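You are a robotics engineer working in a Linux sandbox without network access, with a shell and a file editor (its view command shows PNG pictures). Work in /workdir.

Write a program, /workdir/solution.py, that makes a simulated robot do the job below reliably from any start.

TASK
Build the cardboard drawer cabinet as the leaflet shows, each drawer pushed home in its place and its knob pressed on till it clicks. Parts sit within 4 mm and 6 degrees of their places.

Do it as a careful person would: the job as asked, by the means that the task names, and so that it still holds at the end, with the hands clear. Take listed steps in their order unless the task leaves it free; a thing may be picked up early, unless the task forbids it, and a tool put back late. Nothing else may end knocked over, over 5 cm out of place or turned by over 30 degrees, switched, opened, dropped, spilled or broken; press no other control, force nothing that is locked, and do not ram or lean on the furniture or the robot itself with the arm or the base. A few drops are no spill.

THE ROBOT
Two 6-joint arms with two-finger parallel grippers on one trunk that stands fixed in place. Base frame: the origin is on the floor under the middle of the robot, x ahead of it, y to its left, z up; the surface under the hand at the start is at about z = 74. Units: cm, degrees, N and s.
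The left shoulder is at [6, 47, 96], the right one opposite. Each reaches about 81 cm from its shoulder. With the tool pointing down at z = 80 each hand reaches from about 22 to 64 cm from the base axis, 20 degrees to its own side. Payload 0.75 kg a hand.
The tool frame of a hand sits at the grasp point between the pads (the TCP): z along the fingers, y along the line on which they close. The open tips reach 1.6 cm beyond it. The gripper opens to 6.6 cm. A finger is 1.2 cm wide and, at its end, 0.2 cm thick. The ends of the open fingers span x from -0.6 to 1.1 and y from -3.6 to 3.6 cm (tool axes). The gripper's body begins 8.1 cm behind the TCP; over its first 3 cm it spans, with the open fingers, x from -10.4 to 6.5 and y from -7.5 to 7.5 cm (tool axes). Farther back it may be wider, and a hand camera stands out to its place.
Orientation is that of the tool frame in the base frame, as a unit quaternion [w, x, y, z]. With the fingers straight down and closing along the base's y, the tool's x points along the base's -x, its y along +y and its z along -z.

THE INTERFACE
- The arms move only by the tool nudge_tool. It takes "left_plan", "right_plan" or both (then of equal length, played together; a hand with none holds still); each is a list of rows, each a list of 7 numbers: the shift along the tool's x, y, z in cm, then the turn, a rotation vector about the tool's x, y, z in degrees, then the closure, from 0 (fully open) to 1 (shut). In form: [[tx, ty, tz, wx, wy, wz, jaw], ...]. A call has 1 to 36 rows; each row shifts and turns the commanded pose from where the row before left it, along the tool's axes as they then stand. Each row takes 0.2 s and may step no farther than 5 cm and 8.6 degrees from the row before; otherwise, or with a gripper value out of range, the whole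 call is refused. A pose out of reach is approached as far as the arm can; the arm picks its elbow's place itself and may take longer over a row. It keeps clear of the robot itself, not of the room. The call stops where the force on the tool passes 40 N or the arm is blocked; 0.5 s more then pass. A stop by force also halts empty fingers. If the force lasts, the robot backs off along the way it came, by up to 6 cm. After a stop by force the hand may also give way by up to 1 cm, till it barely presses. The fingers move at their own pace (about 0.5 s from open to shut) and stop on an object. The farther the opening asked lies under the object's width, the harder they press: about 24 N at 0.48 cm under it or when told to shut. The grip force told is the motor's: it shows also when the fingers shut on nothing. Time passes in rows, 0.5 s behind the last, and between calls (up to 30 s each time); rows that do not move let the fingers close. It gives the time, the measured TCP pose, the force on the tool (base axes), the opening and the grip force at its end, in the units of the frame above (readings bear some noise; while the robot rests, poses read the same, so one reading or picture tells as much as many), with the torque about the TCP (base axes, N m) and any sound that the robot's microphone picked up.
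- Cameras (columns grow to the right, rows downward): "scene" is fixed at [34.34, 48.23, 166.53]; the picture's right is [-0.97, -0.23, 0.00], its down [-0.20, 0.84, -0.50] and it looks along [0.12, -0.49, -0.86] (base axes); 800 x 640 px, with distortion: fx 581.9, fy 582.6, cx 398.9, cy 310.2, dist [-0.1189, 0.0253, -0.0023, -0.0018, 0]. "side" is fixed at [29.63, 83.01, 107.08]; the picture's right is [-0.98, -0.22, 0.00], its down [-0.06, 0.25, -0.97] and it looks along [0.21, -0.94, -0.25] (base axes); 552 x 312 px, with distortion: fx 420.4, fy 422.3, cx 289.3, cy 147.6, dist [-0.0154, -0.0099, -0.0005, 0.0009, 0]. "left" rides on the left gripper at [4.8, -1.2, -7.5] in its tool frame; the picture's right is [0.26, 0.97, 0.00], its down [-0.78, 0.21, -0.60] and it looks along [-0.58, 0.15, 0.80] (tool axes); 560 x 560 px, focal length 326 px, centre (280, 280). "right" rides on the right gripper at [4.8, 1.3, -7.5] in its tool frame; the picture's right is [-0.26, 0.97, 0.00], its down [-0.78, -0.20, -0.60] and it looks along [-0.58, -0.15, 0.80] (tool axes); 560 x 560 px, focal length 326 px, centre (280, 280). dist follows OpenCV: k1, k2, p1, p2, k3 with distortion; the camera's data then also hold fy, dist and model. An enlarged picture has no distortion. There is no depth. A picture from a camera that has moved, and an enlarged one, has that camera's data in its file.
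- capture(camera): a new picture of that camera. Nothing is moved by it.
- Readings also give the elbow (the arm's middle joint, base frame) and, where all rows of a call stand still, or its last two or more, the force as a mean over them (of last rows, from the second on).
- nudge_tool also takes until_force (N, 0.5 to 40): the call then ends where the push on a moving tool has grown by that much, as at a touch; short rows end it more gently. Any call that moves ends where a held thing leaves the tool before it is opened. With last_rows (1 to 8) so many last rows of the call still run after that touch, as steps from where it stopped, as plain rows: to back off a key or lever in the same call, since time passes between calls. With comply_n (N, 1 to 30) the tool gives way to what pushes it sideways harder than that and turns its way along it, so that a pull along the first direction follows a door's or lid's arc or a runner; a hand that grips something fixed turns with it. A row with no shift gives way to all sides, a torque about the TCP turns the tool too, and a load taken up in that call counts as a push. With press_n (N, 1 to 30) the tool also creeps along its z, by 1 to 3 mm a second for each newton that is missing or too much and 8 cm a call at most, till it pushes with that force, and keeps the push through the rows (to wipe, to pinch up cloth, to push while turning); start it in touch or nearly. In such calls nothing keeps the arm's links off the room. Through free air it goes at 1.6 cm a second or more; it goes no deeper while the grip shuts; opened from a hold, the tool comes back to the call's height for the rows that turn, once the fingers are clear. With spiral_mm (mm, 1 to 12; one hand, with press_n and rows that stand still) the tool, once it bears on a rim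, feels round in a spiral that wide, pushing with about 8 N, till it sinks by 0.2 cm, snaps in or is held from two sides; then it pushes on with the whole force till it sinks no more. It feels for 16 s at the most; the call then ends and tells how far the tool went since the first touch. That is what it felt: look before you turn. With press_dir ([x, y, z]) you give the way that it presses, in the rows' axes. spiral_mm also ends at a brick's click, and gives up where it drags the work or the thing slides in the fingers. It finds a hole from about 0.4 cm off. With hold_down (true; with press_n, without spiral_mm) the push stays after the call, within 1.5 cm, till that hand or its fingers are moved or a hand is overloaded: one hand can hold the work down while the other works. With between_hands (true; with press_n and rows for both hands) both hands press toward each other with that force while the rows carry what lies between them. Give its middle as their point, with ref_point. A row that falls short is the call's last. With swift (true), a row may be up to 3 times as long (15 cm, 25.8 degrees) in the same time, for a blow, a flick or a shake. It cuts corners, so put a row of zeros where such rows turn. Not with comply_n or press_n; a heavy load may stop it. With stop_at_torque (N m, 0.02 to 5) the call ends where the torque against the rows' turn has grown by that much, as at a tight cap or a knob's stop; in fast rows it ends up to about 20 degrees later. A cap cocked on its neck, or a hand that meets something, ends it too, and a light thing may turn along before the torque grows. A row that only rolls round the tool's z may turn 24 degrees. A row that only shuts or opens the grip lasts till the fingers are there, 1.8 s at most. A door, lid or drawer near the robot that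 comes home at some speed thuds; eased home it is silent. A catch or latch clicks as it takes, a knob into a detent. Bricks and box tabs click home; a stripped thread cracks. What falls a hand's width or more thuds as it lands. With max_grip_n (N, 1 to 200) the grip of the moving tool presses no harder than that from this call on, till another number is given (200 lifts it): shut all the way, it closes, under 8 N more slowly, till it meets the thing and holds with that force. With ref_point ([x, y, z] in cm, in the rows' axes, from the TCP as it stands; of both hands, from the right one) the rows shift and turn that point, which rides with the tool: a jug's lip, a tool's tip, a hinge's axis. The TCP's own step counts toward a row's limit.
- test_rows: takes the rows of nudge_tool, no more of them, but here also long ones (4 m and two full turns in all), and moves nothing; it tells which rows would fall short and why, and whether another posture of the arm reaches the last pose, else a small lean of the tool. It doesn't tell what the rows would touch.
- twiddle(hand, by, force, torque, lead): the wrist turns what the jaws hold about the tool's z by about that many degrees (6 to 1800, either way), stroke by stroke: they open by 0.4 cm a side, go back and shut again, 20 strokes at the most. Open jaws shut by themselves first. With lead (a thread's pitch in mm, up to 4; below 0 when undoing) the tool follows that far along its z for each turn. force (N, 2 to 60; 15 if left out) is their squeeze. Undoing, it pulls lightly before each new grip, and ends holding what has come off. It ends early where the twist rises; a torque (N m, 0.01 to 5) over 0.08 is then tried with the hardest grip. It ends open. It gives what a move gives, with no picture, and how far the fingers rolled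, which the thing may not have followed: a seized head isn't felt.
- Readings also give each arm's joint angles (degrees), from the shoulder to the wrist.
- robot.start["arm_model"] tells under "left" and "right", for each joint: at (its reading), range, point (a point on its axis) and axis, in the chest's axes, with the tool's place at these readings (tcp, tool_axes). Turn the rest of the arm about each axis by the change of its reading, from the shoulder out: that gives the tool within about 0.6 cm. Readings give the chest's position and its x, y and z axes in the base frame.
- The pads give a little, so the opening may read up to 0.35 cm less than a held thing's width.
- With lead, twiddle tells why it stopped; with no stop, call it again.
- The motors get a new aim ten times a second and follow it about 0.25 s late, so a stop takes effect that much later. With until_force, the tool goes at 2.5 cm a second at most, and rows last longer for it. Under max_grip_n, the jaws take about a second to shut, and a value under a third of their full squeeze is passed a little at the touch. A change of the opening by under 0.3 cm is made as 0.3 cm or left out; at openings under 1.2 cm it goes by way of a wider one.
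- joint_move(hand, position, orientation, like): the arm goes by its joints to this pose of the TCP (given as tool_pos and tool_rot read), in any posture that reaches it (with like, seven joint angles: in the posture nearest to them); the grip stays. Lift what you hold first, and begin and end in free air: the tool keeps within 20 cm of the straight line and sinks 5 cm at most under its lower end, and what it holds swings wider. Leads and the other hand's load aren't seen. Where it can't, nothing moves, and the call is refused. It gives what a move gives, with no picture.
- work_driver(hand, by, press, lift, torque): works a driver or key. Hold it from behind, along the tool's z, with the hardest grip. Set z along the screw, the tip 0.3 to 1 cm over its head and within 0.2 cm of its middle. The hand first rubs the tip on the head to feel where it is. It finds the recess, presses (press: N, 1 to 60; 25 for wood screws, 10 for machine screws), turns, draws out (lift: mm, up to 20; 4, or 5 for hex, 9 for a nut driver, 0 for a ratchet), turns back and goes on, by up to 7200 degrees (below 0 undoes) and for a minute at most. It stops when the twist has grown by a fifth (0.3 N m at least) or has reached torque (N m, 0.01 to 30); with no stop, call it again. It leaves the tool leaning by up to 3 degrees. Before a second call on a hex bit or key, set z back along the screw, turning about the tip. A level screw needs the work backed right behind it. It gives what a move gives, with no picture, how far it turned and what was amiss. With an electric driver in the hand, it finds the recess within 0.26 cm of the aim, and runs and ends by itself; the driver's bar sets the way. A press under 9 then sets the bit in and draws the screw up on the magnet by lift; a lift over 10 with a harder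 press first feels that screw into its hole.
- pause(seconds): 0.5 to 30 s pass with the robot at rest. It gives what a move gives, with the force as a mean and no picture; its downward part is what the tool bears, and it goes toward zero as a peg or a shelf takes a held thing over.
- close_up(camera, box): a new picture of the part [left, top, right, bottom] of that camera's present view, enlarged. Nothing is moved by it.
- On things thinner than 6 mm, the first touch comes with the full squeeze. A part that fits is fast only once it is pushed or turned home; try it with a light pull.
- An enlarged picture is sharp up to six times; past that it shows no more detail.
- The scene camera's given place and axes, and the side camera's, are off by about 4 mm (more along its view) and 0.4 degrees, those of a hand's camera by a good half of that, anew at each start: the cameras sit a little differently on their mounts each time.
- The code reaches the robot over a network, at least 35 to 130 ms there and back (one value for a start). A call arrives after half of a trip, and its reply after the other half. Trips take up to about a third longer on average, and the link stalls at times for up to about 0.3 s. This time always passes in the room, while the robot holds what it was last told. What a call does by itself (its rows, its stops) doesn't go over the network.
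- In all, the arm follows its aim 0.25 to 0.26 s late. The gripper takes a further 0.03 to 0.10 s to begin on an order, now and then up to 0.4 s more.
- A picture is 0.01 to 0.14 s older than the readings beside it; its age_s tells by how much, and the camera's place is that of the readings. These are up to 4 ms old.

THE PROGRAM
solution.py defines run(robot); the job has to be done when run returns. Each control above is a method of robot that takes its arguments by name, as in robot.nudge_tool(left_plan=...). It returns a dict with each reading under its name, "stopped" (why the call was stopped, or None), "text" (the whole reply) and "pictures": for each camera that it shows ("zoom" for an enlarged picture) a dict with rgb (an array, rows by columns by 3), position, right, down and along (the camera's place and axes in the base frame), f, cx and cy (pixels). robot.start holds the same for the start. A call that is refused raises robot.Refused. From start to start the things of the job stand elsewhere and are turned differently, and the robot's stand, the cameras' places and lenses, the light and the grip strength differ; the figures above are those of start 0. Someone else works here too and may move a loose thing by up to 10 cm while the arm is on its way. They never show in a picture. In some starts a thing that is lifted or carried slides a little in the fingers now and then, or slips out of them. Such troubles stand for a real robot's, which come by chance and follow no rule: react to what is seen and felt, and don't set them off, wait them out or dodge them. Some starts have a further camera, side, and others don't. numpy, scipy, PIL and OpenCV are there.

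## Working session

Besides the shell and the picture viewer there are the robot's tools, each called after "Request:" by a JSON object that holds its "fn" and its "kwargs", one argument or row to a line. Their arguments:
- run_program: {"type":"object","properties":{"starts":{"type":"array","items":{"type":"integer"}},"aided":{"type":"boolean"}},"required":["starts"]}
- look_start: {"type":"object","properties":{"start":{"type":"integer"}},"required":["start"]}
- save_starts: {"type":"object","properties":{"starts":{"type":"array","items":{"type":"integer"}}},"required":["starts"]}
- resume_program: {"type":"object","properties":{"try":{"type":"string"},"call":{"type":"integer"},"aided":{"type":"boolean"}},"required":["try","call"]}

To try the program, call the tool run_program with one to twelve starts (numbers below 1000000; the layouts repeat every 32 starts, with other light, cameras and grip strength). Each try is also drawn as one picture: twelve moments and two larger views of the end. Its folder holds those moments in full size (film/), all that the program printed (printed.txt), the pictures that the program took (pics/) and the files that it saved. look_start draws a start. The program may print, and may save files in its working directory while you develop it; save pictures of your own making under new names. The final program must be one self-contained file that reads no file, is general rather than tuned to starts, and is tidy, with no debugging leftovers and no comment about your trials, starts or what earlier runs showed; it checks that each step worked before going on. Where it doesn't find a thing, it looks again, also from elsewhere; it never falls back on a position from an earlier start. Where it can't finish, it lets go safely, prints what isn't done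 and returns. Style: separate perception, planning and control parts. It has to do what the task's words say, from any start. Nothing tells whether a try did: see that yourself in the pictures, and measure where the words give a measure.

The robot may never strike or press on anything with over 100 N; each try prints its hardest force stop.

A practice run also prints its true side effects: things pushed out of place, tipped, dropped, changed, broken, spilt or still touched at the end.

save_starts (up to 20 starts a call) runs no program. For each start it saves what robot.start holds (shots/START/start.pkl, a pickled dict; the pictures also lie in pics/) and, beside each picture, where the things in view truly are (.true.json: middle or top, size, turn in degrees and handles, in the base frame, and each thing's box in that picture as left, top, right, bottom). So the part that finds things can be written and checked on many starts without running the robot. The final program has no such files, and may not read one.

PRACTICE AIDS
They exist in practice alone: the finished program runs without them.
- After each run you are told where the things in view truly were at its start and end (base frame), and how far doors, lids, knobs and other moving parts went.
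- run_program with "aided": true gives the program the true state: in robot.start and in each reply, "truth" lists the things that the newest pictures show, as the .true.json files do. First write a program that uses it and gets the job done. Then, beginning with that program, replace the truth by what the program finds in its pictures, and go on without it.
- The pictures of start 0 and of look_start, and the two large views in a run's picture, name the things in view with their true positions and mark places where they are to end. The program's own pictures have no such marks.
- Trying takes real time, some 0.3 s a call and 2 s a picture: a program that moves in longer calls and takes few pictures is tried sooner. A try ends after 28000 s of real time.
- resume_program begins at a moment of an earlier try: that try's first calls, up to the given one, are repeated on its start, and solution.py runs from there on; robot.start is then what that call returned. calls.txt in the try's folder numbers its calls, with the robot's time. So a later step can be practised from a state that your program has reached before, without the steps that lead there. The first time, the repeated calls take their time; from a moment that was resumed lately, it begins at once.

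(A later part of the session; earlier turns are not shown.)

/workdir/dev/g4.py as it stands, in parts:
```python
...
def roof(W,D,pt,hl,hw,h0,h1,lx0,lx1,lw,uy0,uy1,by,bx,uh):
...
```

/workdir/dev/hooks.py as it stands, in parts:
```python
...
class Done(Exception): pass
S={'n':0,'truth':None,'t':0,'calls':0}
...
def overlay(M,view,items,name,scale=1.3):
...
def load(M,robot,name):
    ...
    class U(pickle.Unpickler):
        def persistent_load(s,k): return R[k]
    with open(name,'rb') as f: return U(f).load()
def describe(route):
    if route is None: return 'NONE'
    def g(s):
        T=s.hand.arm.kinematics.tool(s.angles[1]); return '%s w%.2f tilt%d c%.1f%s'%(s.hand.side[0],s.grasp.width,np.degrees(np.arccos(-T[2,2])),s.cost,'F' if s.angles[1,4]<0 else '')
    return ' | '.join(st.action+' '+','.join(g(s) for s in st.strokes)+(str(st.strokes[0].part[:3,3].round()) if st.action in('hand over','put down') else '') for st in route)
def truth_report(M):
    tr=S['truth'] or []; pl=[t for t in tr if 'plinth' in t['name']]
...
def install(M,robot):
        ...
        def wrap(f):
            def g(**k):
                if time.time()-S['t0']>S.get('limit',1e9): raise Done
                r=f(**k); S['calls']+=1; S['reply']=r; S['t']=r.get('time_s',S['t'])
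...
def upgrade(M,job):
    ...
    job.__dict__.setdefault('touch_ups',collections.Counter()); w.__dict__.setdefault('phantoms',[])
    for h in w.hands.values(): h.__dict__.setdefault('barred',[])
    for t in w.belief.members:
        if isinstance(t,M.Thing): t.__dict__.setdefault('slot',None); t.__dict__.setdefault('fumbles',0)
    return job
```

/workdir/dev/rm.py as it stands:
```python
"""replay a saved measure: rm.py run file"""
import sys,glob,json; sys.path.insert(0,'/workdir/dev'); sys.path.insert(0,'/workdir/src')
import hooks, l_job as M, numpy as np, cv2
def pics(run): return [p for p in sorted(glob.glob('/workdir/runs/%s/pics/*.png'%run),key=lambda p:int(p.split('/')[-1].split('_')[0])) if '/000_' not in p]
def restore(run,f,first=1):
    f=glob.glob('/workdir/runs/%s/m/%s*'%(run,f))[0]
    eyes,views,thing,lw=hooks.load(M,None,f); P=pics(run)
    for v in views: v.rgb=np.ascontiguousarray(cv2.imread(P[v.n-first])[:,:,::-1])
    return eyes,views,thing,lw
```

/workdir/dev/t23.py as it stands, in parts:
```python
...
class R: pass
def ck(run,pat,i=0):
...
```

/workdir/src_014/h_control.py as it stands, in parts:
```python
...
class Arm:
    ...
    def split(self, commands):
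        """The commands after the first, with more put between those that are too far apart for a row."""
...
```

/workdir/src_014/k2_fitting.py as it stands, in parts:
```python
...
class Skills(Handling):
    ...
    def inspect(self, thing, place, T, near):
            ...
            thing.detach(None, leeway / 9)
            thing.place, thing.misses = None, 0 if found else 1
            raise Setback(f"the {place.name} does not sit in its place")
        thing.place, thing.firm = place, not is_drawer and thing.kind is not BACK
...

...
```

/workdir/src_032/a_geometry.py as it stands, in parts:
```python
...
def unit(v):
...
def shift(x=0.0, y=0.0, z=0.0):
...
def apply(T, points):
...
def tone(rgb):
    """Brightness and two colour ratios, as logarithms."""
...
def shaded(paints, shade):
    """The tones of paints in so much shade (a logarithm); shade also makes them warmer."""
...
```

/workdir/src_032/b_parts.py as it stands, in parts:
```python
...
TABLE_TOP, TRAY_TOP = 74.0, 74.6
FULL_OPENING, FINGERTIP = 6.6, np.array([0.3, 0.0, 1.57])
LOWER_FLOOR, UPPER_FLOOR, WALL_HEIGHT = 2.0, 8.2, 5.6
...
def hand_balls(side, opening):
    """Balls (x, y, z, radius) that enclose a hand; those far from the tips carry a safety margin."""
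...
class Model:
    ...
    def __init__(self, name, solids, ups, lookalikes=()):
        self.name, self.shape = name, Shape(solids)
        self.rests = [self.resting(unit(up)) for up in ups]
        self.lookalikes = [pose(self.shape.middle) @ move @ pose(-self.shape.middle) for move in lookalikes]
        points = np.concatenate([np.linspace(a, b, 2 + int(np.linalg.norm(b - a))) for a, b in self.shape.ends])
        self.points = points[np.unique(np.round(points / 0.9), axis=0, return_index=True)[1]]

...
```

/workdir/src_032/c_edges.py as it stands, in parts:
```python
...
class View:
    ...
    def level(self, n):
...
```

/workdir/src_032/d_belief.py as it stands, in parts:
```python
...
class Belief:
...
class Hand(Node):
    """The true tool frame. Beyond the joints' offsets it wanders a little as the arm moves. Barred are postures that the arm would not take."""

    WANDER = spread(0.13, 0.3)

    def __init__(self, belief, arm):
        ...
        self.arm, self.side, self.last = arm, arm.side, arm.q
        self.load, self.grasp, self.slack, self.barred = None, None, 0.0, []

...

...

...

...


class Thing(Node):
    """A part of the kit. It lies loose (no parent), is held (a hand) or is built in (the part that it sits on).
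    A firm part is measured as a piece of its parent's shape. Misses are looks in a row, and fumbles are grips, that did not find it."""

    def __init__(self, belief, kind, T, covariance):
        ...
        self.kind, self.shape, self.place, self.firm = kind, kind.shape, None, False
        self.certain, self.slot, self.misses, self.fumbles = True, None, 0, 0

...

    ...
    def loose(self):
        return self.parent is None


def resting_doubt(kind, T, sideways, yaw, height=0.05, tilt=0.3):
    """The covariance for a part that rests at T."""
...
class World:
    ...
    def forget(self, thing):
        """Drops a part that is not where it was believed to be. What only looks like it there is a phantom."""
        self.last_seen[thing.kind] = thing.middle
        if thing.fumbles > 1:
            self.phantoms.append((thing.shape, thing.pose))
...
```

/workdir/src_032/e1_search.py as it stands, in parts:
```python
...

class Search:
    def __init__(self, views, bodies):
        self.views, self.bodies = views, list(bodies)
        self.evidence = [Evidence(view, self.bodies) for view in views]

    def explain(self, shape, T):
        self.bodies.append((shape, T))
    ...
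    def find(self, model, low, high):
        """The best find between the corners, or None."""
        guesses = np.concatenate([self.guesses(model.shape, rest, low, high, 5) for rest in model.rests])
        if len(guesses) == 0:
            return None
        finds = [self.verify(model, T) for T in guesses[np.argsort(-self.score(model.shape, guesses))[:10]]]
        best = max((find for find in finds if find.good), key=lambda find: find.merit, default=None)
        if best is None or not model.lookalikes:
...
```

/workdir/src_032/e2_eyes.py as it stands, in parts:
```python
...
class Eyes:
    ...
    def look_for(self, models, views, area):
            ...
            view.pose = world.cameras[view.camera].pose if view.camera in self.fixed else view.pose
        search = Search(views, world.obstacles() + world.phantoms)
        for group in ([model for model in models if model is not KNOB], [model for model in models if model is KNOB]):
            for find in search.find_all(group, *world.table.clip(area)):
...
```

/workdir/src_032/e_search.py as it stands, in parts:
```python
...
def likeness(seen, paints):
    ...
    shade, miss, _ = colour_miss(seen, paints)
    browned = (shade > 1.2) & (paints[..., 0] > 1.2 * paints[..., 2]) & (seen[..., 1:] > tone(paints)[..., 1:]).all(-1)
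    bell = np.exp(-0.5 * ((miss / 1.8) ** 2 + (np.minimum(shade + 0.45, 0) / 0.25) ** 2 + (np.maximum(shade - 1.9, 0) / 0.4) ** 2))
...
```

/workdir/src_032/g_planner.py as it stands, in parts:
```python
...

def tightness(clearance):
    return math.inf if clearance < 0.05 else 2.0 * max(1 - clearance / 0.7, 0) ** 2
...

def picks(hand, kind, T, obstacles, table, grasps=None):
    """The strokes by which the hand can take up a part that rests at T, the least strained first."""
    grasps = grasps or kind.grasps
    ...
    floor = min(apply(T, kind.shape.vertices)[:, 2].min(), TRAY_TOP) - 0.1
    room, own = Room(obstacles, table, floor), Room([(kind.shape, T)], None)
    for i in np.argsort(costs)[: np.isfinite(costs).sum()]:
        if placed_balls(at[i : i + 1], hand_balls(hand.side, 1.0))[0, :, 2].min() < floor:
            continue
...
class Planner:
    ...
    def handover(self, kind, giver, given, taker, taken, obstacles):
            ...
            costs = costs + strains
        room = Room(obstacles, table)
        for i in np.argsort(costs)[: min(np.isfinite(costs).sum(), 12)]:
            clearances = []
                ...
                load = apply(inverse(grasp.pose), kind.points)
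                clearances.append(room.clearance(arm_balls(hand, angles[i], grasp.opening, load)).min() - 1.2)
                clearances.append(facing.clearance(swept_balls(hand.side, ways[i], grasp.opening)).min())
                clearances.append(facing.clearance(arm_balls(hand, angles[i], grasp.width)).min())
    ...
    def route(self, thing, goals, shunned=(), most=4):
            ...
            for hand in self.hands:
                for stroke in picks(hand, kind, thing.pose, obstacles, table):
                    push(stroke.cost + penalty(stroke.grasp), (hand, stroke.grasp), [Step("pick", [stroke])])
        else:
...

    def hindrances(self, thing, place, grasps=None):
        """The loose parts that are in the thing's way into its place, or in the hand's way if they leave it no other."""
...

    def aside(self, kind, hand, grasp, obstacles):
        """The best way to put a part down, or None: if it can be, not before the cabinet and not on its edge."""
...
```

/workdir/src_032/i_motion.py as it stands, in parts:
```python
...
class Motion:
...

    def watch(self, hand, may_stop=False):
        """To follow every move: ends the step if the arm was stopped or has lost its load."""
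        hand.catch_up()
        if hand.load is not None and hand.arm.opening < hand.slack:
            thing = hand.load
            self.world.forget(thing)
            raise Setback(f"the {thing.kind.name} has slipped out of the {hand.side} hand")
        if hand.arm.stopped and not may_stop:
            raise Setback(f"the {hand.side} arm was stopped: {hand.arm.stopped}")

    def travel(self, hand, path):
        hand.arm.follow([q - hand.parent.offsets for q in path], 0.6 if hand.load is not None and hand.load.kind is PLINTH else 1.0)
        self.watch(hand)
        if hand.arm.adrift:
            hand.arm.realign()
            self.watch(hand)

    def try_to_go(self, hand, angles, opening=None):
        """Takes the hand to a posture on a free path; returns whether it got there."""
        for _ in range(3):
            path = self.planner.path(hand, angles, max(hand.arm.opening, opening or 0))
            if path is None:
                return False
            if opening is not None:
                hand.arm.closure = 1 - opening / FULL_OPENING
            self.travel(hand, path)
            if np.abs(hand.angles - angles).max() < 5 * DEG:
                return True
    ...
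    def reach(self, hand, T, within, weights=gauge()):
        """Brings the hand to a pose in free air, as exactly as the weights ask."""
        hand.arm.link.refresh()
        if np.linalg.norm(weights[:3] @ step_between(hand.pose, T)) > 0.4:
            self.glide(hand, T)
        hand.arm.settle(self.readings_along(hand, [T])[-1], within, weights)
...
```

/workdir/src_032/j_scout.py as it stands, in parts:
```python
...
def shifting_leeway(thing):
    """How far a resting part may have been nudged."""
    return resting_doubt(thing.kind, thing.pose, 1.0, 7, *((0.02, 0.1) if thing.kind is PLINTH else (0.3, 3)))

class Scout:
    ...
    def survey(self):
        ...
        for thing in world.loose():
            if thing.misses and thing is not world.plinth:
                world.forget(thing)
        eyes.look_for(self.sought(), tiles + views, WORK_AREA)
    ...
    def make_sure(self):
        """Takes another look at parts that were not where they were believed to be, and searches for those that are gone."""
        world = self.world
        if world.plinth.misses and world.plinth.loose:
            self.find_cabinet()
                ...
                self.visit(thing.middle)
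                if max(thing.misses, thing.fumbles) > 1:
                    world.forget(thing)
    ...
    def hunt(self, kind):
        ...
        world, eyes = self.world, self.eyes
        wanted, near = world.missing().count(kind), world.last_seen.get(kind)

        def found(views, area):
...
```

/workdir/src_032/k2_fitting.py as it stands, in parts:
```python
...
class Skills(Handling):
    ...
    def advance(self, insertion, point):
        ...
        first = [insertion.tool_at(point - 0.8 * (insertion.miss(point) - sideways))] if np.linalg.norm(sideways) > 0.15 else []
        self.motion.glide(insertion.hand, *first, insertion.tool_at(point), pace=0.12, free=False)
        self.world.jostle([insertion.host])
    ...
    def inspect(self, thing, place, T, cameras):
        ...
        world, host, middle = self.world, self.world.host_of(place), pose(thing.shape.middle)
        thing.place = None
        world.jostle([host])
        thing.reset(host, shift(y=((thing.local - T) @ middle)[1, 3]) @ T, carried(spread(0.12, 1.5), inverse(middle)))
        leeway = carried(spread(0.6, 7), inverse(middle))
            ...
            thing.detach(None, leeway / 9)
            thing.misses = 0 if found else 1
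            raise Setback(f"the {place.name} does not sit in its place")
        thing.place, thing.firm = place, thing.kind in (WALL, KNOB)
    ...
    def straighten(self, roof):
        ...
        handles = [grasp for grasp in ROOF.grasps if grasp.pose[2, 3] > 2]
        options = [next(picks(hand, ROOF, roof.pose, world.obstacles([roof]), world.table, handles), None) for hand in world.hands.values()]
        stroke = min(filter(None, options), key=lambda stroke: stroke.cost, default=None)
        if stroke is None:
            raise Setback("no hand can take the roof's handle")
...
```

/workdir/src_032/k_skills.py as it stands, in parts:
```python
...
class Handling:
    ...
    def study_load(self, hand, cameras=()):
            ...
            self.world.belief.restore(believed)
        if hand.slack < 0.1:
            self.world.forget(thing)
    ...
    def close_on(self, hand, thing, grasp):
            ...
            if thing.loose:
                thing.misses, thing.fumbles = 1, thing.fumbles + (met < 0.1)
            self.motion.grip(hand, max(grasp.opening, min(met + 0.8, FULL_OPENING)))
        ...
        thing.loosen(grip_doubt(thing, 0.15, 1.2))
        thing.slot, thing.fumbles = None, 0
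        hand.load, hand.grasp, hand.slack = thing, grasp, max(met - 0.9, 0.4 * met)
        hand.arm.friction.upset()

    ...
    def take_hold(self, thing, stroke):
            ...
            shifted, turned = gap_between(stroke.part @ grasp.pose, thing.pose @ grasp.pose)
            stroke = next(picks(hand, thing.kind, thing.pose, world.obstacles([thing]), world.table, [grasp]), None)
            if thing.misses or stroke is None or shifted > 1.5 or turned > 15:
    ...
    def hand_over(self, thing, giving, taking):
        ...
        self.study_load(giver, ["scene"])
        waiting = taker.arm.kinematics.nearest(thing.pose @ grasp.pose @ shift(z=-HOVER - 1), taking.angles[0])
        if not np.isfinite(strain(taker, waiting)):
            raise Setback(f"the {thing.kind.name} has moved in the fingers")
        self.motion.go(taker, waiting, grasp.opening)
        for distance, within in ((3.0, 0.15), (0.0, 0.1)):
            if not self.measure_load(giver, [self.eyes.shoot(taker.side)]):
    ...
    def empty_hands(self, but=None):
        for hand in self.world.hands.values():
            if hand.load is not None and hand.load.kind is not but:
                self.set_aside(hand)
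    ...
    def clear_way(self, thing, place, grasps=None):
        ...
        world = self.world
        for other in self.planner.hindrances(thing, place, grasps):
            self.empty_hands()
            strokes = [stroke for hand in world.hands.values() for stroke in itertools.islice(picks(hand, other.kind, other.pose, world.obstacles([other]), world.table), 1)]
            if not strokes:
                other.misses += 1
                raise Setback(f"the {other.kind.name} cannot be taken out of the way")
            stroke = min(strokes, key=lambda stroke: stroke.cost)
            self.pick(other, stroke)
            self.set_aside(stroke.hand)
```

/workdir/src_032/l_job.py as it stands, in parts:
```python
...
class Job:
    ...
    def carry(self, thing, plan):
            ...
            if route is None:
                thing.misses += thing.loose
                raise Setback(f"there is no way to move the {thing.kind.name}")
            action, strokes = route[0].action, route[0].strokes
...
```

View /workdir/v/m.png

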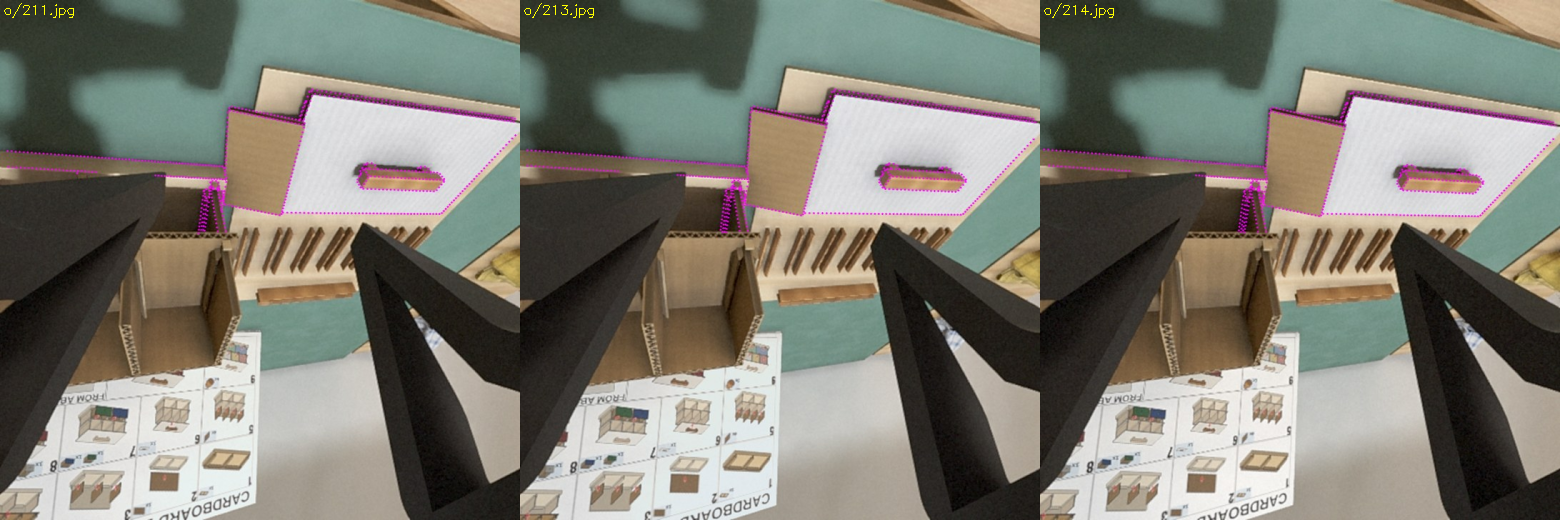

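```bash
cd /workdir && cat > /tmp/p1.py <<'E'
import sys; sys.path.insert(0,'dev'); from ed import *
# slips and shifts
cut('i_motion.py','    def watch(self, hand, may_stop=False):','    def travel(','''    def watch(self, hand, may_stop=False):
        """To follow every move: ends the step if the arm was stopped or a load has got loose."""
        hand.catch_up()
        for holder in self.world.hands.values():
            if holder.load is not None:
                self.check_hold(holder)
        if hand.arm.stopped and not may_stop:
            raise Setback(f"the {hand.side} arm was stopped: {hand.arm.stopped}")

    def check_hold(self, hand):
        thing, opening = hand.load, hand.arm.opening
        if opening < min(hand.slack, EMPTY) or (opening < hand.slack and "left the tool" in (hand.arm.stopped or "")):
            self.world.forget(thing)
            raise Setback(f"the {thing.kind.name} has slipped out of the {hand.side} hand")
        if opening < hand.slack:
            thing.loosen(carried(spread(0.5, 4), pose(-FINGERTIP) @ thing.local))
            hand.slack, hand.secure = EMPTY, False
            raise Setback(f"the {thing.kind.name} has shifted in the {hand.side} hand")

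    def check_room(self, hand, T):
        """Ends the step if, with the hand at T, its body would bump into a part."""
        balls = hand_balls(hand.side, 1.0)
        here, there = Room(self.world.obstacles([hand.load]), None).clearance(placed_balls(np.array([hand.pose, T]), balls[balls[:, 3] > 1.5]))
        if there < min(-0.5, here - 0.15):
            raise Setback(f"the {hand.side} hand has no room")

''')
sub('i_motion.py','''        hand.arm.link.refresh()
        if np.linalg.norm(weights''','''        hand.arm.link.refresh()
        self.check_room(hand, T)
        if np.linalg.norm(weights''')
sub('k2_fitting.py','''        self.motion.glide(insertion.hand, *first,''','''        self.motion.check_room(insertion.hand, insertion.tool_at(point))
        self.motion.glide(insertion.hand, *first,''')
sub('b_parts.py','FULL_OPENING, FINGERTIP = 6.6, np.array','FULL_OPENING, EMPTY, FINGERTIP = 6.6, 0.1, np.array')
sub('k_skills.py','if hand.slack < 0.1:','if hand.slack < EMPTY:')
sub('k_skills.py','thing.fumbles + (met < 0.1)','thing.fumbles + (met < EMPTY)')
sub('k_skills.py','''        thing.slot, thing.fumbles = None, 0
        hand.load, hand.grasp, hand.slack = thing, grasp, max(met - 0.9, 0.4 * met)
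''','''        thing.slot, thing.fumbles, thing.give = None, 0, 0.0
        hand.load, hand.grasp, hand.slack, hand.secure = thing, grasp, max(met - 0.9, 0.4 * met), True
        if thing.kind not in self.world.missing():
            self.world.last_seen.pop(thing.kind, None)
''')
sub('k_skills.py','''            if hand.load is not None and hand.load.kind is not but:''','''            if hand.load is not None and not (hand.load.kind is but and hand.secure):''')
sub('d_belief.py','''    """The true tool frame. Beyond the joints' offsets it wanders a little as the arm moves. Barred are postures that the arm would not take."""''',
'''    """The true tool frame. Beyond the joints' offsets it wanders a little as the arm moves.
    Under an opening of slack the load is no longer held securely. Barred are postures that the arm would not take."""''')
sub('d_belief.py','self.load, self.grasp, self.slack, self.barred = None, None, 0.0, []','self.load, self.grasp, self.slack, self.secure, self.barred = None, None, 0.0, True, []')
# loose things
sub('d_belief.py','''    """A part of the kit. It lies loose (no parent), is held (a hand) or is built in (the part that it sits on).
    A firm part is measured as a piece of its parent's shape. Misses are looks in a row, and fumbles are grips, that did not find it."""''',
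'''    """A part of the kit. It lies loose, is held (its parent is a hand) or is built in (it has a place, and its parent is what it sits on).
    A firm part is measured as a piece of its parent's shape. Misses are looks in a row, and fumbles are grips, that did not find it.
    Give is how far a hand may brush the surroundings of a part that lies awkwardly."""''')
sub('d_belief.py','self.certain, self.slot, self.misses, self.fumbles = True, None, 0, 0','self.certain, self.slot, self.misses, self.fumbles, self.give = True, None, 0, 0, 0.0')
sub('d_belief.py','''        return self.parent is None


def resting''','''        return self.place is None and not isinstance(self.parent, Hand)


def resting''')
sub('k2_fitting.py','''        thing.place = None
        world.jostle([host])
        thing.reset(host,''','''        world.jostle([host])
        thing.reset(host,''')
sub('k2_fitting.py','''            thing.misses = 0 if found else 1
''','''            thing.place, thing.misses = None, 0 if found else 1
''')
# hand-over
sub('k_skills.py','''        waiting = taker.arm.kinematics.nearest(thing.pose @ grasp.pose @ shift(z=-HOVER - 1), taking.angles[0])
        if not np.isfinite(strain(taker, waiting)):
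            raise Setback(f"the {thing.kind.name} has moved in the fingers")
        self.motion.go(taker, waiting, grasp.opening)
''','''        way = np.array([taker.arm.kinematics.nearest(thing.pose @ grasp.pose @ shift(z=-back), q) for back, q in zip((HOVER + 1, 0), taking.angles)])
        room = Room(self.world.obstacles([thing]), self.world.table)
        if not np.isfinite(strain(taker, way)).all() or room.clearance(arm_balls(taker, way, grasp.opening)).min() < 0.6:
            raise Setback(f"the {thing.kind.name} has moved in the fingers")
        self.motion.go(taker, way[0], grasp.opening)
''')
sub('g_planner.py','''        room = Room(obstacles, table)
        for i in np.argsort(costs)[: min(np.isfinite(costs).sum(), 12)]:''','''        rooms = Room(obstacles, None, margin=1.0), Room([], table)
        for i in np.argsort(costs)[: min(np.isfinite(costs).sum(), 20)]:''')
sub('g_planner.py','''                clearances.append(room.clearance(arm_balls(hand, angles[i], grasp.opening, load)).min() - 1.2)
''','''                clearances += [room.clearance(arm_balls(hand, angles[i], grasp.opening, load)).min() - 1.2 for room in rooms]
''')
# dark walls
sub('e_search.py','''(seen[..., 1:] > tone(paints)[..., 1:]).all(-1)''','''(seen[..., 1:] > 0.7 * shaded(paints, shade)[..., 1:]).all(-1)''')
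sub('j_scout.py','''    """How far a resting part may have been nudged."""
''','''    """How far a resting part may have been nudged; one in its holder hardly moves by itself."""
    if thing.slot:
        return resting_doubt(thing.kind, thing.pose, 0.5, 3, 0.3, 3)
''')
sub('j_scout.py','''            if thing.misses and thing is not world.plinth:
                world.forget(thing)''','''            if thing.misses and thing is not world.plinth and not thing.slot:
                world.forget(thing)''')
sub('j_scout.py','''                if max(thing.misses, thing.fumbles) > 1:''','''                if max(thing.misses - bool(thing.slot), thing.fumbles) > 1:''')
# searches
sub('d_belief.py','''        self.last_seen[thing.kind] = thing.middle
''','''        self.last_seen.setdefault(thing.kind, thing.pose)
''')
sub('j_scout.py','''        wanted, near = world.missing().count(kind), world.last_seen.get(kind)
''','''        wanted = world.missing().count(kind)
        near = apply(world.last_seen[kind], kind.shape.middle) if kind in world.last_seen else None
''')
sub('e2_eyes.py','''Search(views, world.obstacles() + world.phantoms)
        for group''','''Search(views, world.obstacles() + world.phantoms, world.last_seen)
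        for group''')
sub('e1_search.py','''class Search:
    def __init__(self, views, bodies):
        self.views, self.bodies = views, list(bodies)
''','''class Search:
    """Bodies are what is known to be there. Hints are poses, by model, that are worth a try besides those in which it can lie."""

    def __init__(self, views, bodies, hints=()):
        self.views, self.bodies, self.hints = views, list(bodies), dict(hints)
''')
sub('e1_search.py','''        guesses = np.concatenate([self.guesses(model.shape, rest, low, high, 5) for rest in model.rests])
        if len(guesses) == 0:
            return None
        finds = [self.verify(model, T) for T in guesses[np.argsort(-self.score(model.shape, guesses))[:10]]]
''','''        guesses = np.concatenate([self.guesses(model.shape, rest, low, high, 5) for rest in model.stable_rests])
        guesses = list(guesses[np.argsort(-self.score(model.shape, guesses))[:10]]) if len(guesses) else []
        finds = [self.verify(model, T) for T in guesses + [T for hinted, T in self.hints.items() if hinted is model]]
''')
sub('b_parts.py','''        self.rests = [self.resting(unit(up)) for up in ups]
''','''        self.rests = [self.resting(unit(up)) for up in ups]
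        self.stable_rests = [rest for rest in self.rests if np.ptp(apply(rest, self.shape.vertices)[:, :2], axis=0).min() > 1.0]
''')
# awkward picks
sub('g_planner.py','''def picks(hand, kind, T, obstacles, table, grasps=None):
    """The strokes by which the hand can take up a part that rests at T, the least strained first."""''','''def picks(hand, kind, T, obstacles, table, grasps=None, give=0.0):
    """The strokes by which the hand can take up a part that rests at T, the least strained first. It may brush other things by give."""''')
sub('g_planner.py','''    room, own = Room(obstacles, table, floor), Room([(kind.shape, T)], None)''','''    room, own = Room(obstacles, table, floor, -give), Room([(kind.shape, T)], None)''')
sub('g_planner.py','''[0, :, 2].min() < floor:''','''[0, :, 2].min() < floor - give:''')
sub('g_planner.py','''picks(hand, kind, thing.pose, obstacles, table):
                    push(''','''picks(hand, kind, thing.pose, obstacles, table, give=thing.give):
                    push(''')
sub('k_skills.py','''world.obstacles([thing]), world.table, [grasp]), None)''','''world.obstacles([thing]), world.table, [grasp], thing.give + 0.05), None)''')
sub('l_job.py','''                thing.misses += thing.loose
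''','''                thing.misses, thing.give = thing.misses + thing.loose, min(thing.give + 0.2, 0.6)
''')
cut('g_planner.py','    def hindrances(self','    def aside(','''    def best_pick(self, thing, without=()):
        obstacles = self.world.obstacles([thing, *without])
        return cheapest(picks(hand, thing.kind, thing.pose, obstacles, self.world.table, give=thing.give) for hand in self.hands)

    def hindrances(self, thing, place, grasps=None):
        """The loose parts that are in the thing's way into its place, or in the way of the hand that takes or fits it, if they leave it no other."""
        world, base = self.world, self.world.host_of(place).pose
        loose = [other for other in world.loose() if other not in (thing, world.plinth)]

        def best_fitting(thing, without=()):
            obstacles = world.obstacles([thing, *world.firm_on(thing), *without])
            return cheapest(fittings(hand, place, base, obstacles, world.table, grasps) for hand in self.hands)

        found = in_the_way_in(loose, place, base)
        for best in [best_fitting] + [self.best_pick] * thing.loose:
            if not found and best(thing) is None and (stroke := best(thing, loose)):
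                found = touched(loose, arm_balls(stroke.hand, stroke.angles, stroke.grasp.opening).reshape(-1, 4))
        return found

''')
sub('g_planner.py','''def tightness(clearance):''','''def cheapest(options):
    """Of several series of strokes, each with its best first, the best stroke of all; None if there is none."""
    return min(filter(None, (next(strokes, None) for strokes in options)), key=lambda stroke: stroke.cost, default=None)


def tightness(clearance):''')
cut('k_skills.py','''        world = self.world
        for other in self.planner.hindrances(''',None,'''        for other in self.planner.hindrances(thing, place, grasps):
            self.empty_hands()
            stroke = self.planner.best_pick(other)
            if stroke is None:
                other.misses, other.give = other.misses + 1, min(other.give + 0.2, 0.6)
                raise Setback(f"the {other.kind.name} cannot be taken out of the way")
            self.pick(other, stroke)
            self.set_aside(stroke.hand)
''')
sub('k2_fitting.py','''        options = [next(picks(hand, ROOF, roof.pose, world.obstacles([roof]), world.table, handles), None) for hand in world.hands.values()]
        stroke = min(filter(None, options), key=lambda stroke: stroke.cost, default=None)
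''','''        stroke = cheapest(picks(hand, ROOF, roof.pose, world.obstacles([roof]), world.table, handles) for hand in world.hands.values())
''')
sub('/workdir/dev/hooks.py',"h.__dict__.setdefault('barred',[])","h.__dict__.setdefault('barred',[]); h.__dict__.setdefault('secure',True)")
sub('/workdir/dev/hooks.py',"t.__dict__.setdefault('fumbles',0)","t.__dict__.setdefault('fumbles',0); t.__dict__.setdefault('give',0.0)")
sub('/workdir/dev/hooks.py',"    for h in w.hands.values(): h.__dict__","    w.last_seen={k:(v if np.ndim(v)==2 else M.pose(v)) for k,v in w.last_seen.items()}\n    for h in w.hands.values(): h.__dict__")
E
python /tmp/p1.py && cd dev && cat > t34.py <<'E'
from t23 import *
print({k.name:(len(k.rests),len(k.stable_rests)) for k in [M.PLINTH,M.DECK,M.ROOF,M.KNOB,M.WALL,M.BACK,M.RACK,*M.DRAWERS.values()]})
job=ck('032_start6','upper_wall_4',0); w=job.world
t=w.loose(M.WALL)[0]; place=[p for p in M.LEAFLET if p.name=='upper wall 4'][0]
for g in (0,0.2,0.4,0.6):
    t.give=g; t0=time.time()
    print(g,[o.kind.name for o in job.planner.hindrances(t,place)],hooks.describe(job.planner.route_to_place(t,place)),round(time.time()-t0,1))
E
OMP_NUM_THREADS=1 python t34.py; OMP_NUM_THREADS=1 python t32.py 032_start5 11 | cut -c1-40; cat t29.py
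```

```text
{'plinth': (1, 1), 'deck': (2, 2), 'roof': (3, 3), 'knob': (3, 3), 'wall': (2, 1), 'back': (2, 1), 'rack': (1, 1), 'blue drawer': (5, 5), 'green drawer': (5, 5), 'red drawer': (5, 5), 'yellow drawer': (5, 5), 'white drawer': (5, 5)}
0 [] NONE 0.2
0.2 [] pick l w5.60 tilt26 c4.4 | hand over l w5.60 tilt46 c0.1,r w0.60 tilt46 c0.1[36.  6. 93.] | fit r w0.60 tilt14 c0.3 0.3
0.4 [] pick l w5.60 tilt26 c3.6 | hand over l w5.60 tilt46 c0.1,r w0.60 tilt46 c0.1[36.  6. 93.] | fit r w0.60 tilt14 c0.3 0.3
0.6 [] pick l w5.60 tilt26 c3.1 | hand over l w5.60 tilt46 c0.1,r w0.60 tilt46 c0.1[36.  6. 93.] | fit r w0.60 tilt14 c0.3 0.3
[48.5 19.9 77. ] s0.53 c0.42 88 shade [1
[48.5 12.  77. ] s0.34 c0.41 27 shade [1
[48.6 23.7 77.4] s0.55 c0.48 243 shade [
[48.4  8.2 77.1] s0.77 c0.96 210 shade [
[48.6 27.7 77. ] s0.63 c0.63 350 shade [
[48.4 31.1 77.6] s0.65 c0.76 379 shade [
from t23 import *
import re
run,pat,i,c0,c1=sys.argv[1],sys.argv[2],int(sys.argv[3]),int(sys.argv[4]),int(sys.argv[5])
job=ck(run,pat,i); w=job.world
for l in open('/workdir/runs/%s/moves.txt'%run):
    c=int(l.split()[0])
    if not c0<=c<=c1: continue
    h=w.hands[l.split()[1]]; a=[np.array(x.split(),float) for x in re.findall(r'\[([^\],]*)\]',l)]
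    q=a[0]*M.DEG+h.parent.offsets; q0=q-a[1]*M.DEG
    room=M.Room([(t.kind.shape,t.pose) for t in w.built()],None)
    Q=np.linspace(q0,q,30); B=M.arm_balls(h,Q,6.6); cl=room.clearance(B)
    print(c,h.side,l.split()[3],'start %.1f end %.1f min %.1f'%(cl[0],cl[-1],cl.min()))
```

```bash
cd /workdir && grep -h -o "SETBACK the [a-z ]* has slipped.*" runs/*/log.txt | wc -l; grep "SETBACK the [a-z ]* has slipped" runs/*/log.txt | cut -c6-130; ls -d runs/*/ | wc -l
```

```text
13
020_start0/log.txt:!! SETBACK the plinth has slipped out of the right hand t=150 call=66
020_start0/log.txt:!! SETBACK the knob has slipped out of the right hand t=1441 call=1156
020_start12/log.txt:!! SETBACK the knob has slipped out of the right hand t=1632 call=1196
020_start3/log.txt:!! SETBACK the white drawer has slipped out of the left hand t=1219 call=906
021_start0/log.txt:!! SETBACK the knob has slipped out of the right hand t=1308 call=1060
025_start11/log.txt:!! SETBACK the blue drawer has slipped out of the left hand t=716 call=499
026_start6/log.txt:!! SETBACK the knob has slipped out of the right hand t=2128 call=1421
031_start16/log.txt:!! SETBACK the plinth has slipped out of the right hand t=136 call=44
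031_start20/log.txt:!! SETBACK the plinth has slipped out of the right hand t=124 call=39
032_start28/log.txt:!! SETBACK the plinth has slipped out of the right hand t=158 call=59
032_start4/log.txt:!! SETBACK the deck has slipped out of the right hand t=432 call=287
032_start6/log.txt:!! SETBACK the wall has slipped out of the left hand t=319 call=188
032_start7/log.txt:!! SETBACK the roof has slipped out of the left hand t=658 call=502
99
```

```bash
cd /workdir/dev && cat > t35.py <<'E'
from t23 import *
for run in sys.argv[1:]:
    fs=sorted(glob.glob('/workdir/runs/%s/m/*.pkl'%run),key=lambda s:int(s.split('_')[-1][:-4])); seen=set(); out=[]
    for f in fs:
        n=f.split('/')[-1].split('_')[0]
        if n in seen: continue
        seen.add(n); eyes=hooks.load(M,R(),f)[0]; w=eyes.world
        for h in w.hands.values():
            b=M.hand_balls(h.side,1.0); c=M.Room(w.obstacles([h.load]),None).clearance(M.placed_balls(h.pose[None],b[b[:,3]>1.5]))[0]
            if c<0.3: out.append((round(float(c),2),n,h.side[0],h.load.kind.name if h.load else ''))
    print(run,len(seen),sorted(out)[:6])
E
(OMP_NUM_THREADS=1 python t35.py 032_start1 032_start7 032_start16 032_start22 032_start29 & OMP_NUM_THREADS=1 python t35.py 032_start28 032_start30 032_start2 032_start8; wait)
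```

```text
032_start28 410 []
032_start30 281 []
032_start2 303 []
032_start8 288 []
032_start1 354 [(0.14, '054', 'l', 'back'), (0.26, '370', 'r', ''), (0.28, '368', 'r', '')]
032_start7 299 [(-0.23, '213', 'r', '')]
032_start16 328 []
032_start22 297 [(-1.14, '104', 'r', '')]
032_start29 131 [(-1.24, '105', 'r', ''), (-1.13, '197', 'r', 'wall'), (-0.86, '196', 'r', '')]
```

```bash
cd /workdir && for s in 1 7 8 16 28 30 22 2; do echo "-- $s"; grep "SETBACK\|^END" runs/032_start$s/log.txt | cut -c12-100; done
```

```text
-- 1
the wall does not lie as it seemed to t=506 call=362
the yellow drawer racks the cabinet t=1262 call=919
there is nowhere to put the yellow drawer t=1262 call=919
there is nowhere to put the yellow drawer t=1262 call=919
there is nowhere to put the yellow drawer t=1262 call=919
there is nowhere to put the yellow drawer t=1262 call=919
there is nowhere to put the yellow drawer t=1262 call=919
there is nowhere to put the yellow drawer t=1262 call=919
the yellow drawer does not go in as it is held t=1323 call=958
the yellow drawer racks the cabinet t=1413 call=1007
calls=1780 real=5741
-- 7
the wall does not lie as it seemed to t=484 call=370
the roof has slipped out of the left hand t=658 call=502
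the knob does not go in as it is held t=1306 call=953
the knob does not go in t=1571 call=1145
calls=1483 real=4842
-- 8
the white drawer does not go in as it is held t=1246 call=905
the knob does not go in as it is held t=1392 call=1002
the knob does not go in as it is held t=1503 call=1077
calls=1379 real=4345
-- 16
the deck does not lie as it seemed to t=389 call=271
the roof does not go in t=748 call=588
the left arm finds no way out t=789 call=609
calls=1657 real=4900
-- 28
the plinth has slipped out of the right hand t=158 call=59
the plinth does not lie as it seemed to t=171 call=64
the red drawer does not go in as it is held t=1272 call=868
the red drawer racks the cabinet t=1339 call=913
the white drawer racks the cabinet t=1677 call=1142
calls=2029 real=6270
-- 30
the right hand shut to 0.0 cm on the red drawer t=860 call=667
the red drawer does not lie as it seemed to t=867 call=672
the white drawer racks the cabinet t=1173 call=880
calls=1328 real=4226
-- 22
calls=1479 real=4505
-- 2
calls=1485 real=4725
```

```bash
cd /workdir/dev && cat > t36.py <<'E'
from rm import *
import time,os
run='032_start22'
fs=sorted(glob.glob('/workdir/runs/%s/m/*.pkl'%run),key=lambda s:int(s.split('_')[-1][:-4])); print(len(fs),np.mean([os.path.getsize(f) for f in fs]))
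T={'measure':0,'save':0,'outline':0,'overlay':0}; ns=0
for f in fs[::60]:
    eyes,views,thing,lw=restore(run,f.split('/')[-1][:-4])
    for v in views: v.level(0)
    t=time.process_time(); hooks.save(M,None,(eyes,views,thing,lw),'/tmp/x.pkl'); T['save']+=time.process_time()-t
    t=time.process_time(); eyes.measure(views,thing,lw); T['measure']+=time.process_time()-t
    for v in views:
        if v.shows(thing)<0.1: continue
        T0,_=eyes.world.belief.relative(eyes.world.cameras[v.camera],thing)
        t=time.process_time(); bl=M.in_the_way(thing.shape,T0,eyes.blockers(v,thing)); o=M.outline_of(v,thing.shape,T0,bl,count=1000,spacing=4).pixels; T['outline']+=time.process_time()-t
        t=time.process_time(); hooks.overlay(M,v,[(o,(0,0,255))],'/tmp/x.jpg'); T['overlay']+=time.process_time()-t
print(len(fs[::60]),T)
E
OMP_NUM_THREADS=1 python t36.py; grep -n "class Fit" -A14 ../src/c_edges.py; nproc; cat build.py | head -40
```

```text
1041 1143497.525456292
18 {'measure': 1.6707158880000021, 'save': 0.07775381699999973, 'outline': 0.2826755919999985, 'overlay': 0.34209073399999823}
188:class Fit:
189-    """A shape's pose in the camera's axes, with what the edges alone tell about it.
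190-    The support is the share of its outline that lies on edges; the merit is the length that does, less some that doesn't."""
191-
192-    pose: np.ndarray
193-    information: np.ndarray
194-    pull: np.ndarray
195-    support: float
196-    count: int
197-    merit: float = 0.0
198-
199-    def evidence(self, T, noise):
200-        """Information and pull on a step from T, allowing for so much further noise."""
201-        soften = np.linalg.inv(np.eye(6) + self.information @ noise)
202-        return soften @ self.information, soften @ (self.pull + self.information @ step_between(T, self.pose))
2
"""joins the modules into one file:  python dev/build.py [target]"""
import sys,re
ORDER='a_geometry b_parts f_kinematics c_edges d_belief e_search e1_search e2_eyes g_planner g2_site h_control i_motion j_scout k_skills k2_fitting l_job'.split()
head=open('/workdir/dev/head.txt').read()
out=[head.rstrip('\n')]
for m in ORDER:
    t=''.join(l for l in open('/workdir/src/%s.py'%m) if not l.rstrip().endswith('# dev')).strip('\n')
    out.append(t)
text=out[0]+'\n\n'+'\n\n\n'.join(out[1:])+'\n'
open(sys.argv[1] if len(sys.argv)>1 else '/workdir/solution.py','w').write(text)
print(len(text.splitlines()),'lines')
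```

```bash
cd /workdir && python - <<'E'
import sys; sys.path.insert(0,'dev'); from ed import *
H='/workdir/dev/hooks.py'
sub(H,"        def persistent_load(s,k): return R[k]\n","""        def persistent_load(s,k): return R[k]
        def find_class(s,mod,name):
            if mod.startswith('built') or os.path.exists('/workdir/src/%s.py'%mod):
                o=M
                for p in name.split('.'): o=getattr(o,p)
                return o
            return super().find_class(mod,name)
""")
sub(H,"if time.time()-S['t0']>S.get('limit',1e9): raise Done","if time.time()-S['t0']>S.get('limit',1e9) or os.path.exists('/workdir/dev/STOP') or os.path.exists('STOP'): raise Done")
E
python dev/build.py dev/built33.py && cp -r src src_033 && cat > solution.py <<'E'
import sys
sys.path[:0]=['/workdir/dev']
import built33 as M, hooks
RESUME={654:('032_start6/ck_upper_wall_4_440.pkl','roof'),403:('032_start4/ck_deck_269.pkl','upper wall 1')}
def run(robot):
    t=robot.start['time_s']
    if t>1:
        ck,stop=RESUME[min(RESUME,key=lambda k:abs(k-t))]
        return hooks.run(M,robot,resume='/workdir/runs/'+ck,stop=(stop,),advances=40,limit=3000,patience=8)
    hooks.run(M,robot,advances=40,limit=7800,patience=8)
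E
cd dev && OMP_NUM_THREADS=1 python - <<'E'
import sys,glob; sys.path.insert(0,'/workdir/dev')
import built33 as M, hooks, time
class R: pass
for run,pat,pl in (('032_start29','lower_wall_3','lower wall 3'),('032_start22','upper_wall_2','upper wall 2'),('032_start22','red_drawer','red drawer'),('032_start22','red_knob','red knob')):
    job=hooks.upgrade(M,hooks.load(M,R(),sorted(glob.glob('/workdir/runs/%s/ck_%s*'%(run,pat)))[0])[0]); w=job.world
    place=[p for p in M.LEAFLET if p.name==pl][0]; t=w.loose(place.kind)[0]; t0=time.time()
    print([o.kind.name for o in job.planner.hindrances(t,place)],hooks.describe(job.planner.route_to_place(t,place)),round(time.time()-t0,1))
    h=w.hands['left']; job.motion.check_room(h,h.pose); job.motion.watch(h)
E
python -m pyflakes built33.py 2>&1 | head
```

```text
3521 lines
python3.13: No module named pyflakes
Traceback (most recent call last):
  File "<stdin>", line 5, in <module>
  File "/workdir/dev/hooks.py", line 45, in load
    with open(name,'rb') as f: return U(f).load()
                                      ~~~~~~~~~^^
  File "/workdir/dev/hooks.py", line 42, in find_class
    for p in name.split('.'): o=getattr(o,p)
                                ~~~~~~~^^^^^
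AttributeError: module 'built33' has no attribute 'slice'. Did you mean: 'Place'?
```

```bash
cd /workdir && sed -i "s/if mod.startswith('built') or/if (mod.startswith('built') and mod!='builtins') or/" dev/hooks.py && cd dev && OMP_NUM_THREADS=1 python - <<'E'
import sys,glob; sys.path.insert(0,'/workdir/dev')
import built33 as M, hooks, time
class R: pass
for run,pat,pl in (('032_start29','lower_wall_3','lower wall 3'),('032_start22','upper_wall_2','upper wall 2'),('032_start22','red_drawer','red drawer'),('032_start22','red_knob','red knob')):
    job=hooks.upgrade(M,hooks.load(M,R(),sorted(glob.glob('/workdir/runs/%s/ck_%s*'%(run,pat)))[0])[0]); w=job.world
    place=[p for p in M.LEAFLET if p.name==pl][0]; t=w.loose(place.kind)[0]; t0=time.time()
    print([o.kind.name for o in job.planner.hindrances(t,place)],hooks.describe(job.planner.route_to_place(t,place)),round(time.time()-t0,1))
    h=w.hands['left']; job.motion.check_room(h,h.pose); job.motion.watch(h)
    hooks.save(M,None,job,'/tmp/x.pkl')
E
```

```text
[] pick l w0.60 tilt14 c0.1 | hand over l w0.60 tilt75 c0.3F,r w0.60 tilt75 c0.3[36. -6. 93.] | fit r w0.60 tilt15 c0.1 0.4
[] pick l w0.60 tilt43 c1.6F | fit l w0.60 tilt45 c1.4 0.3
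[] pick r w0.48 tilt14 c0.1 | fit r w0.48 tilt75 c0.7 0.5
[] pick r w1.72 tilt13 c0.1 | fit r w1.72 tilt78 c0.6F 0.5
```

Request:
{"fn": "resume_program", "kwargs": {
  "try": "032_start6",
  "call": 440,
  "aided": true
}}

```text
start 6: the program ran to its end; ended at 734 s after 61 calls; force stops 0; side effects: none; picture: runs/033_start6/film.png
truly, at the start (base frame, cm): cabinet plinth middle [59.8, -3.3, 75.7], turned -93.0 degrees; cabinet wall middle [53.2, 35.8, 77.4], turned -89.0 degrees; cabinet wall middle [53.3, 31.9, 77.4], turned -89.0 degrees; cabinet wall middle [53.4, 28.0, 77.4], turned -89.0 degrees; cabinet wall middle [53.4, 24.1, 77.4], turned -89.0 degrees; cabinet wall middle [53.5, 20.2, 77.4], turned -89.0 degrees; cabinet wall middle [53.6, 16.3, 77.4], turned -89.0 degrees; cabinet wall middle [53.7, 12.4, 77.4], turned -89.0 degrees; cabinet back middle [63.4, 24.3, 80.5], turned -89.0 degrees; cabinet deck middle [61.8, -41.3, 75.8], turned 87.0 degrees; cabinet roof middle [40.3, 23.9, 76.3], turned -89.0 degrees; wide blue drawer middle [48.9, -42.5, 79.1], turned -89.0 degrees; wide green drawer middle [48.6, -30.5, 79.1], turned -89.0 degrees; narrow red drawer middle [40.8, -36.6, 79.1], turned -89.0 degrees; narrow yellow drawer middle [40.9, -45.8, 79.1], turned -89.0 degrees; narrow white drawer middle [40.6, -27.4, 79.1], turned -89.0 degrees
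truly, at the end (base frame, cm): cabinet plinth middle [48.0, -2.3, 75.7], turned -90.0 degrees; cabinet wall middle [47.5, -5.5, 85.0], turned -91.0 degrees; cabinet wall middle [47.6, 0.8, 85.0], turned 89.0 degrees; cabinet wall middle [47.7, 7.2, 85.0], turned -91.0 degrees; cabinet wall middle [47.5, -12.0, 78.8], turned 90.0 degrees; cabinet wall middle [47.4, -11.9, 85.0], turned 90.0 degrees; cabinet wall middle [47.6, -2.3, 78.8], turned -90.0 degrees; cabinet wall middle [47.6, 7.2, 78.8], turned -90.0 degrees; cabinet back middle [52.5, -2.4, 81.9], turned -90.0 degrees; cabinet deck middle [47.2, -2.4, 82.1], turned -91.0 degrees; cabinet roof middle [40.3, 23.8, 76.3], turned -89.0 degrees; wide blue drawer middle [48.9, -42.5, 79.1], turned -89.0 degrees; wide green drawer middle [48.6, -30.5, 79.1], turned -89.0 degrees; narrow red drawer middle [40.8, -36.6, 79.1], turned -89.0 degrees; narrow yellow drawer middle [40.9, -45.8, 79.1], turned -89.0 degrees; narrow white drawer middle [40.6, -27.4, 79.1], turned -89.0 degrees
Could not fit the upper wall 4 this time: there is no way to move the wall
```

```bash
cd /workdir && grep -v "^   #" runs/033_start6/log.txt | cut -c1-170 | head -60
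```

```text
== upper wall 4 t=0 call=440 real=0
 visit  t=0 call=440 real=0
 clear_way wall upper wall 4 t=658 call=442 real=5
  route NONE 0.2s
!! SETBACK there is no way to move the wall t=658 call=442
  TRUTH plinth [48.0, -2.3, 75.7] -90.0 wall[ 3.2 -0.5 11. ] y0 t0; wall[-3.1 -0.3 11. ] y0 t0; wall[-9.5 -0.3 11. ] y0 t0; wall[ 9.6 -0.5  4.8] y0 t180; wall[ 0.  -0.3  
  BELIEF deck[ 0.03  0.03 -0.03] back[0.04 0.02 0.02]
== upper wall 4 t=658 call=442 real=5
 visit  t=658 call=442 real=5
 clear_way wall upper wall 4 t=660 call=444 real=9
  route pick l w5.60 tilt25 c4.5 | hand over l w5.60 tilt46 c0.1,r w0.60 tilt46 c0.1[36.  6. 93.] | fit r w0.60 tilt14 c0.3 0.3s
 pick wall  t=660 call=444 real=9
    settle 0.19 -> 0.12 in 1
    settle 0.13 -> 0.15 in 1
  close_on left wall  t=673 call=451 real=29
    shut 5.58 of 5.60 off [-0.08  0.    0.09]
  route hand over l w5.60 tilt46 c0.1,r w0.60 tilt46 c0.1[36.  6. 93.] | fit r w0.60 tilt14 c0.3 0.2s
 hand_over wall   t=677 call=454 real=38
    settle 0.14 -> 0.14 in 0
    settle 0.09 -> 0.09 in 0
  close_on right wall  t=693 call=462 real=71
    shut 0.48 of 0.60 off [-0.02  0.    0.02]
  route fit r w0.60 tilt14 c0.3 0.2s
 fit wall upper wall 4  t=702 call=468 real=88
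  post_watcher  wall  t=705 call=469 real=93
    watcher ['left', 'right'] [ 43.  13. 102.]
    settle 0.16 -> 0.12 in 6
    settle 0.12 -> 0.06 in 1
   advance from [ 0.06 -0.08  1.62  0.  ] call=487
      surprise 35
      surprise 38
      surprise 33
   advanced to [ 0.06 -0.17  0.52  0.  ] turn [0.1 0.1 0.3] short 0.53 asked [ 0.   -0.08  0.55]
   advance from [ 0.06 -0.17  0.52  0.  ] call=491
   advanced to [ 0.04 -0.06 -0.07  0.  ] turn [-0.   0.1  0.3] short -0.07 asked [ 0.   -0.08 -0.12]
  inspect wall upper wall 4   t=733 call=497 real=153
      surprise 25
    built at [ 9.6  -0.42  3.4 ]
  TRUTH plinth [48.0, -2.3, 75.7] -90.0 wall[ 3.2 -0.5 11. ] y-1 t0; wall[-3.1 -0.4 11. ] y-1 t0; wall[-9.5 -0.3 11. ] y-1 t0; wall[ 9.7 -0.5  4.8] y0 t180; wall[ 9.6 -0.
  BELIEF deck[ 0.02 -0.01 -0.02] back[0.03 0.02 0.02]
END t=733 calls=501 real=158
```

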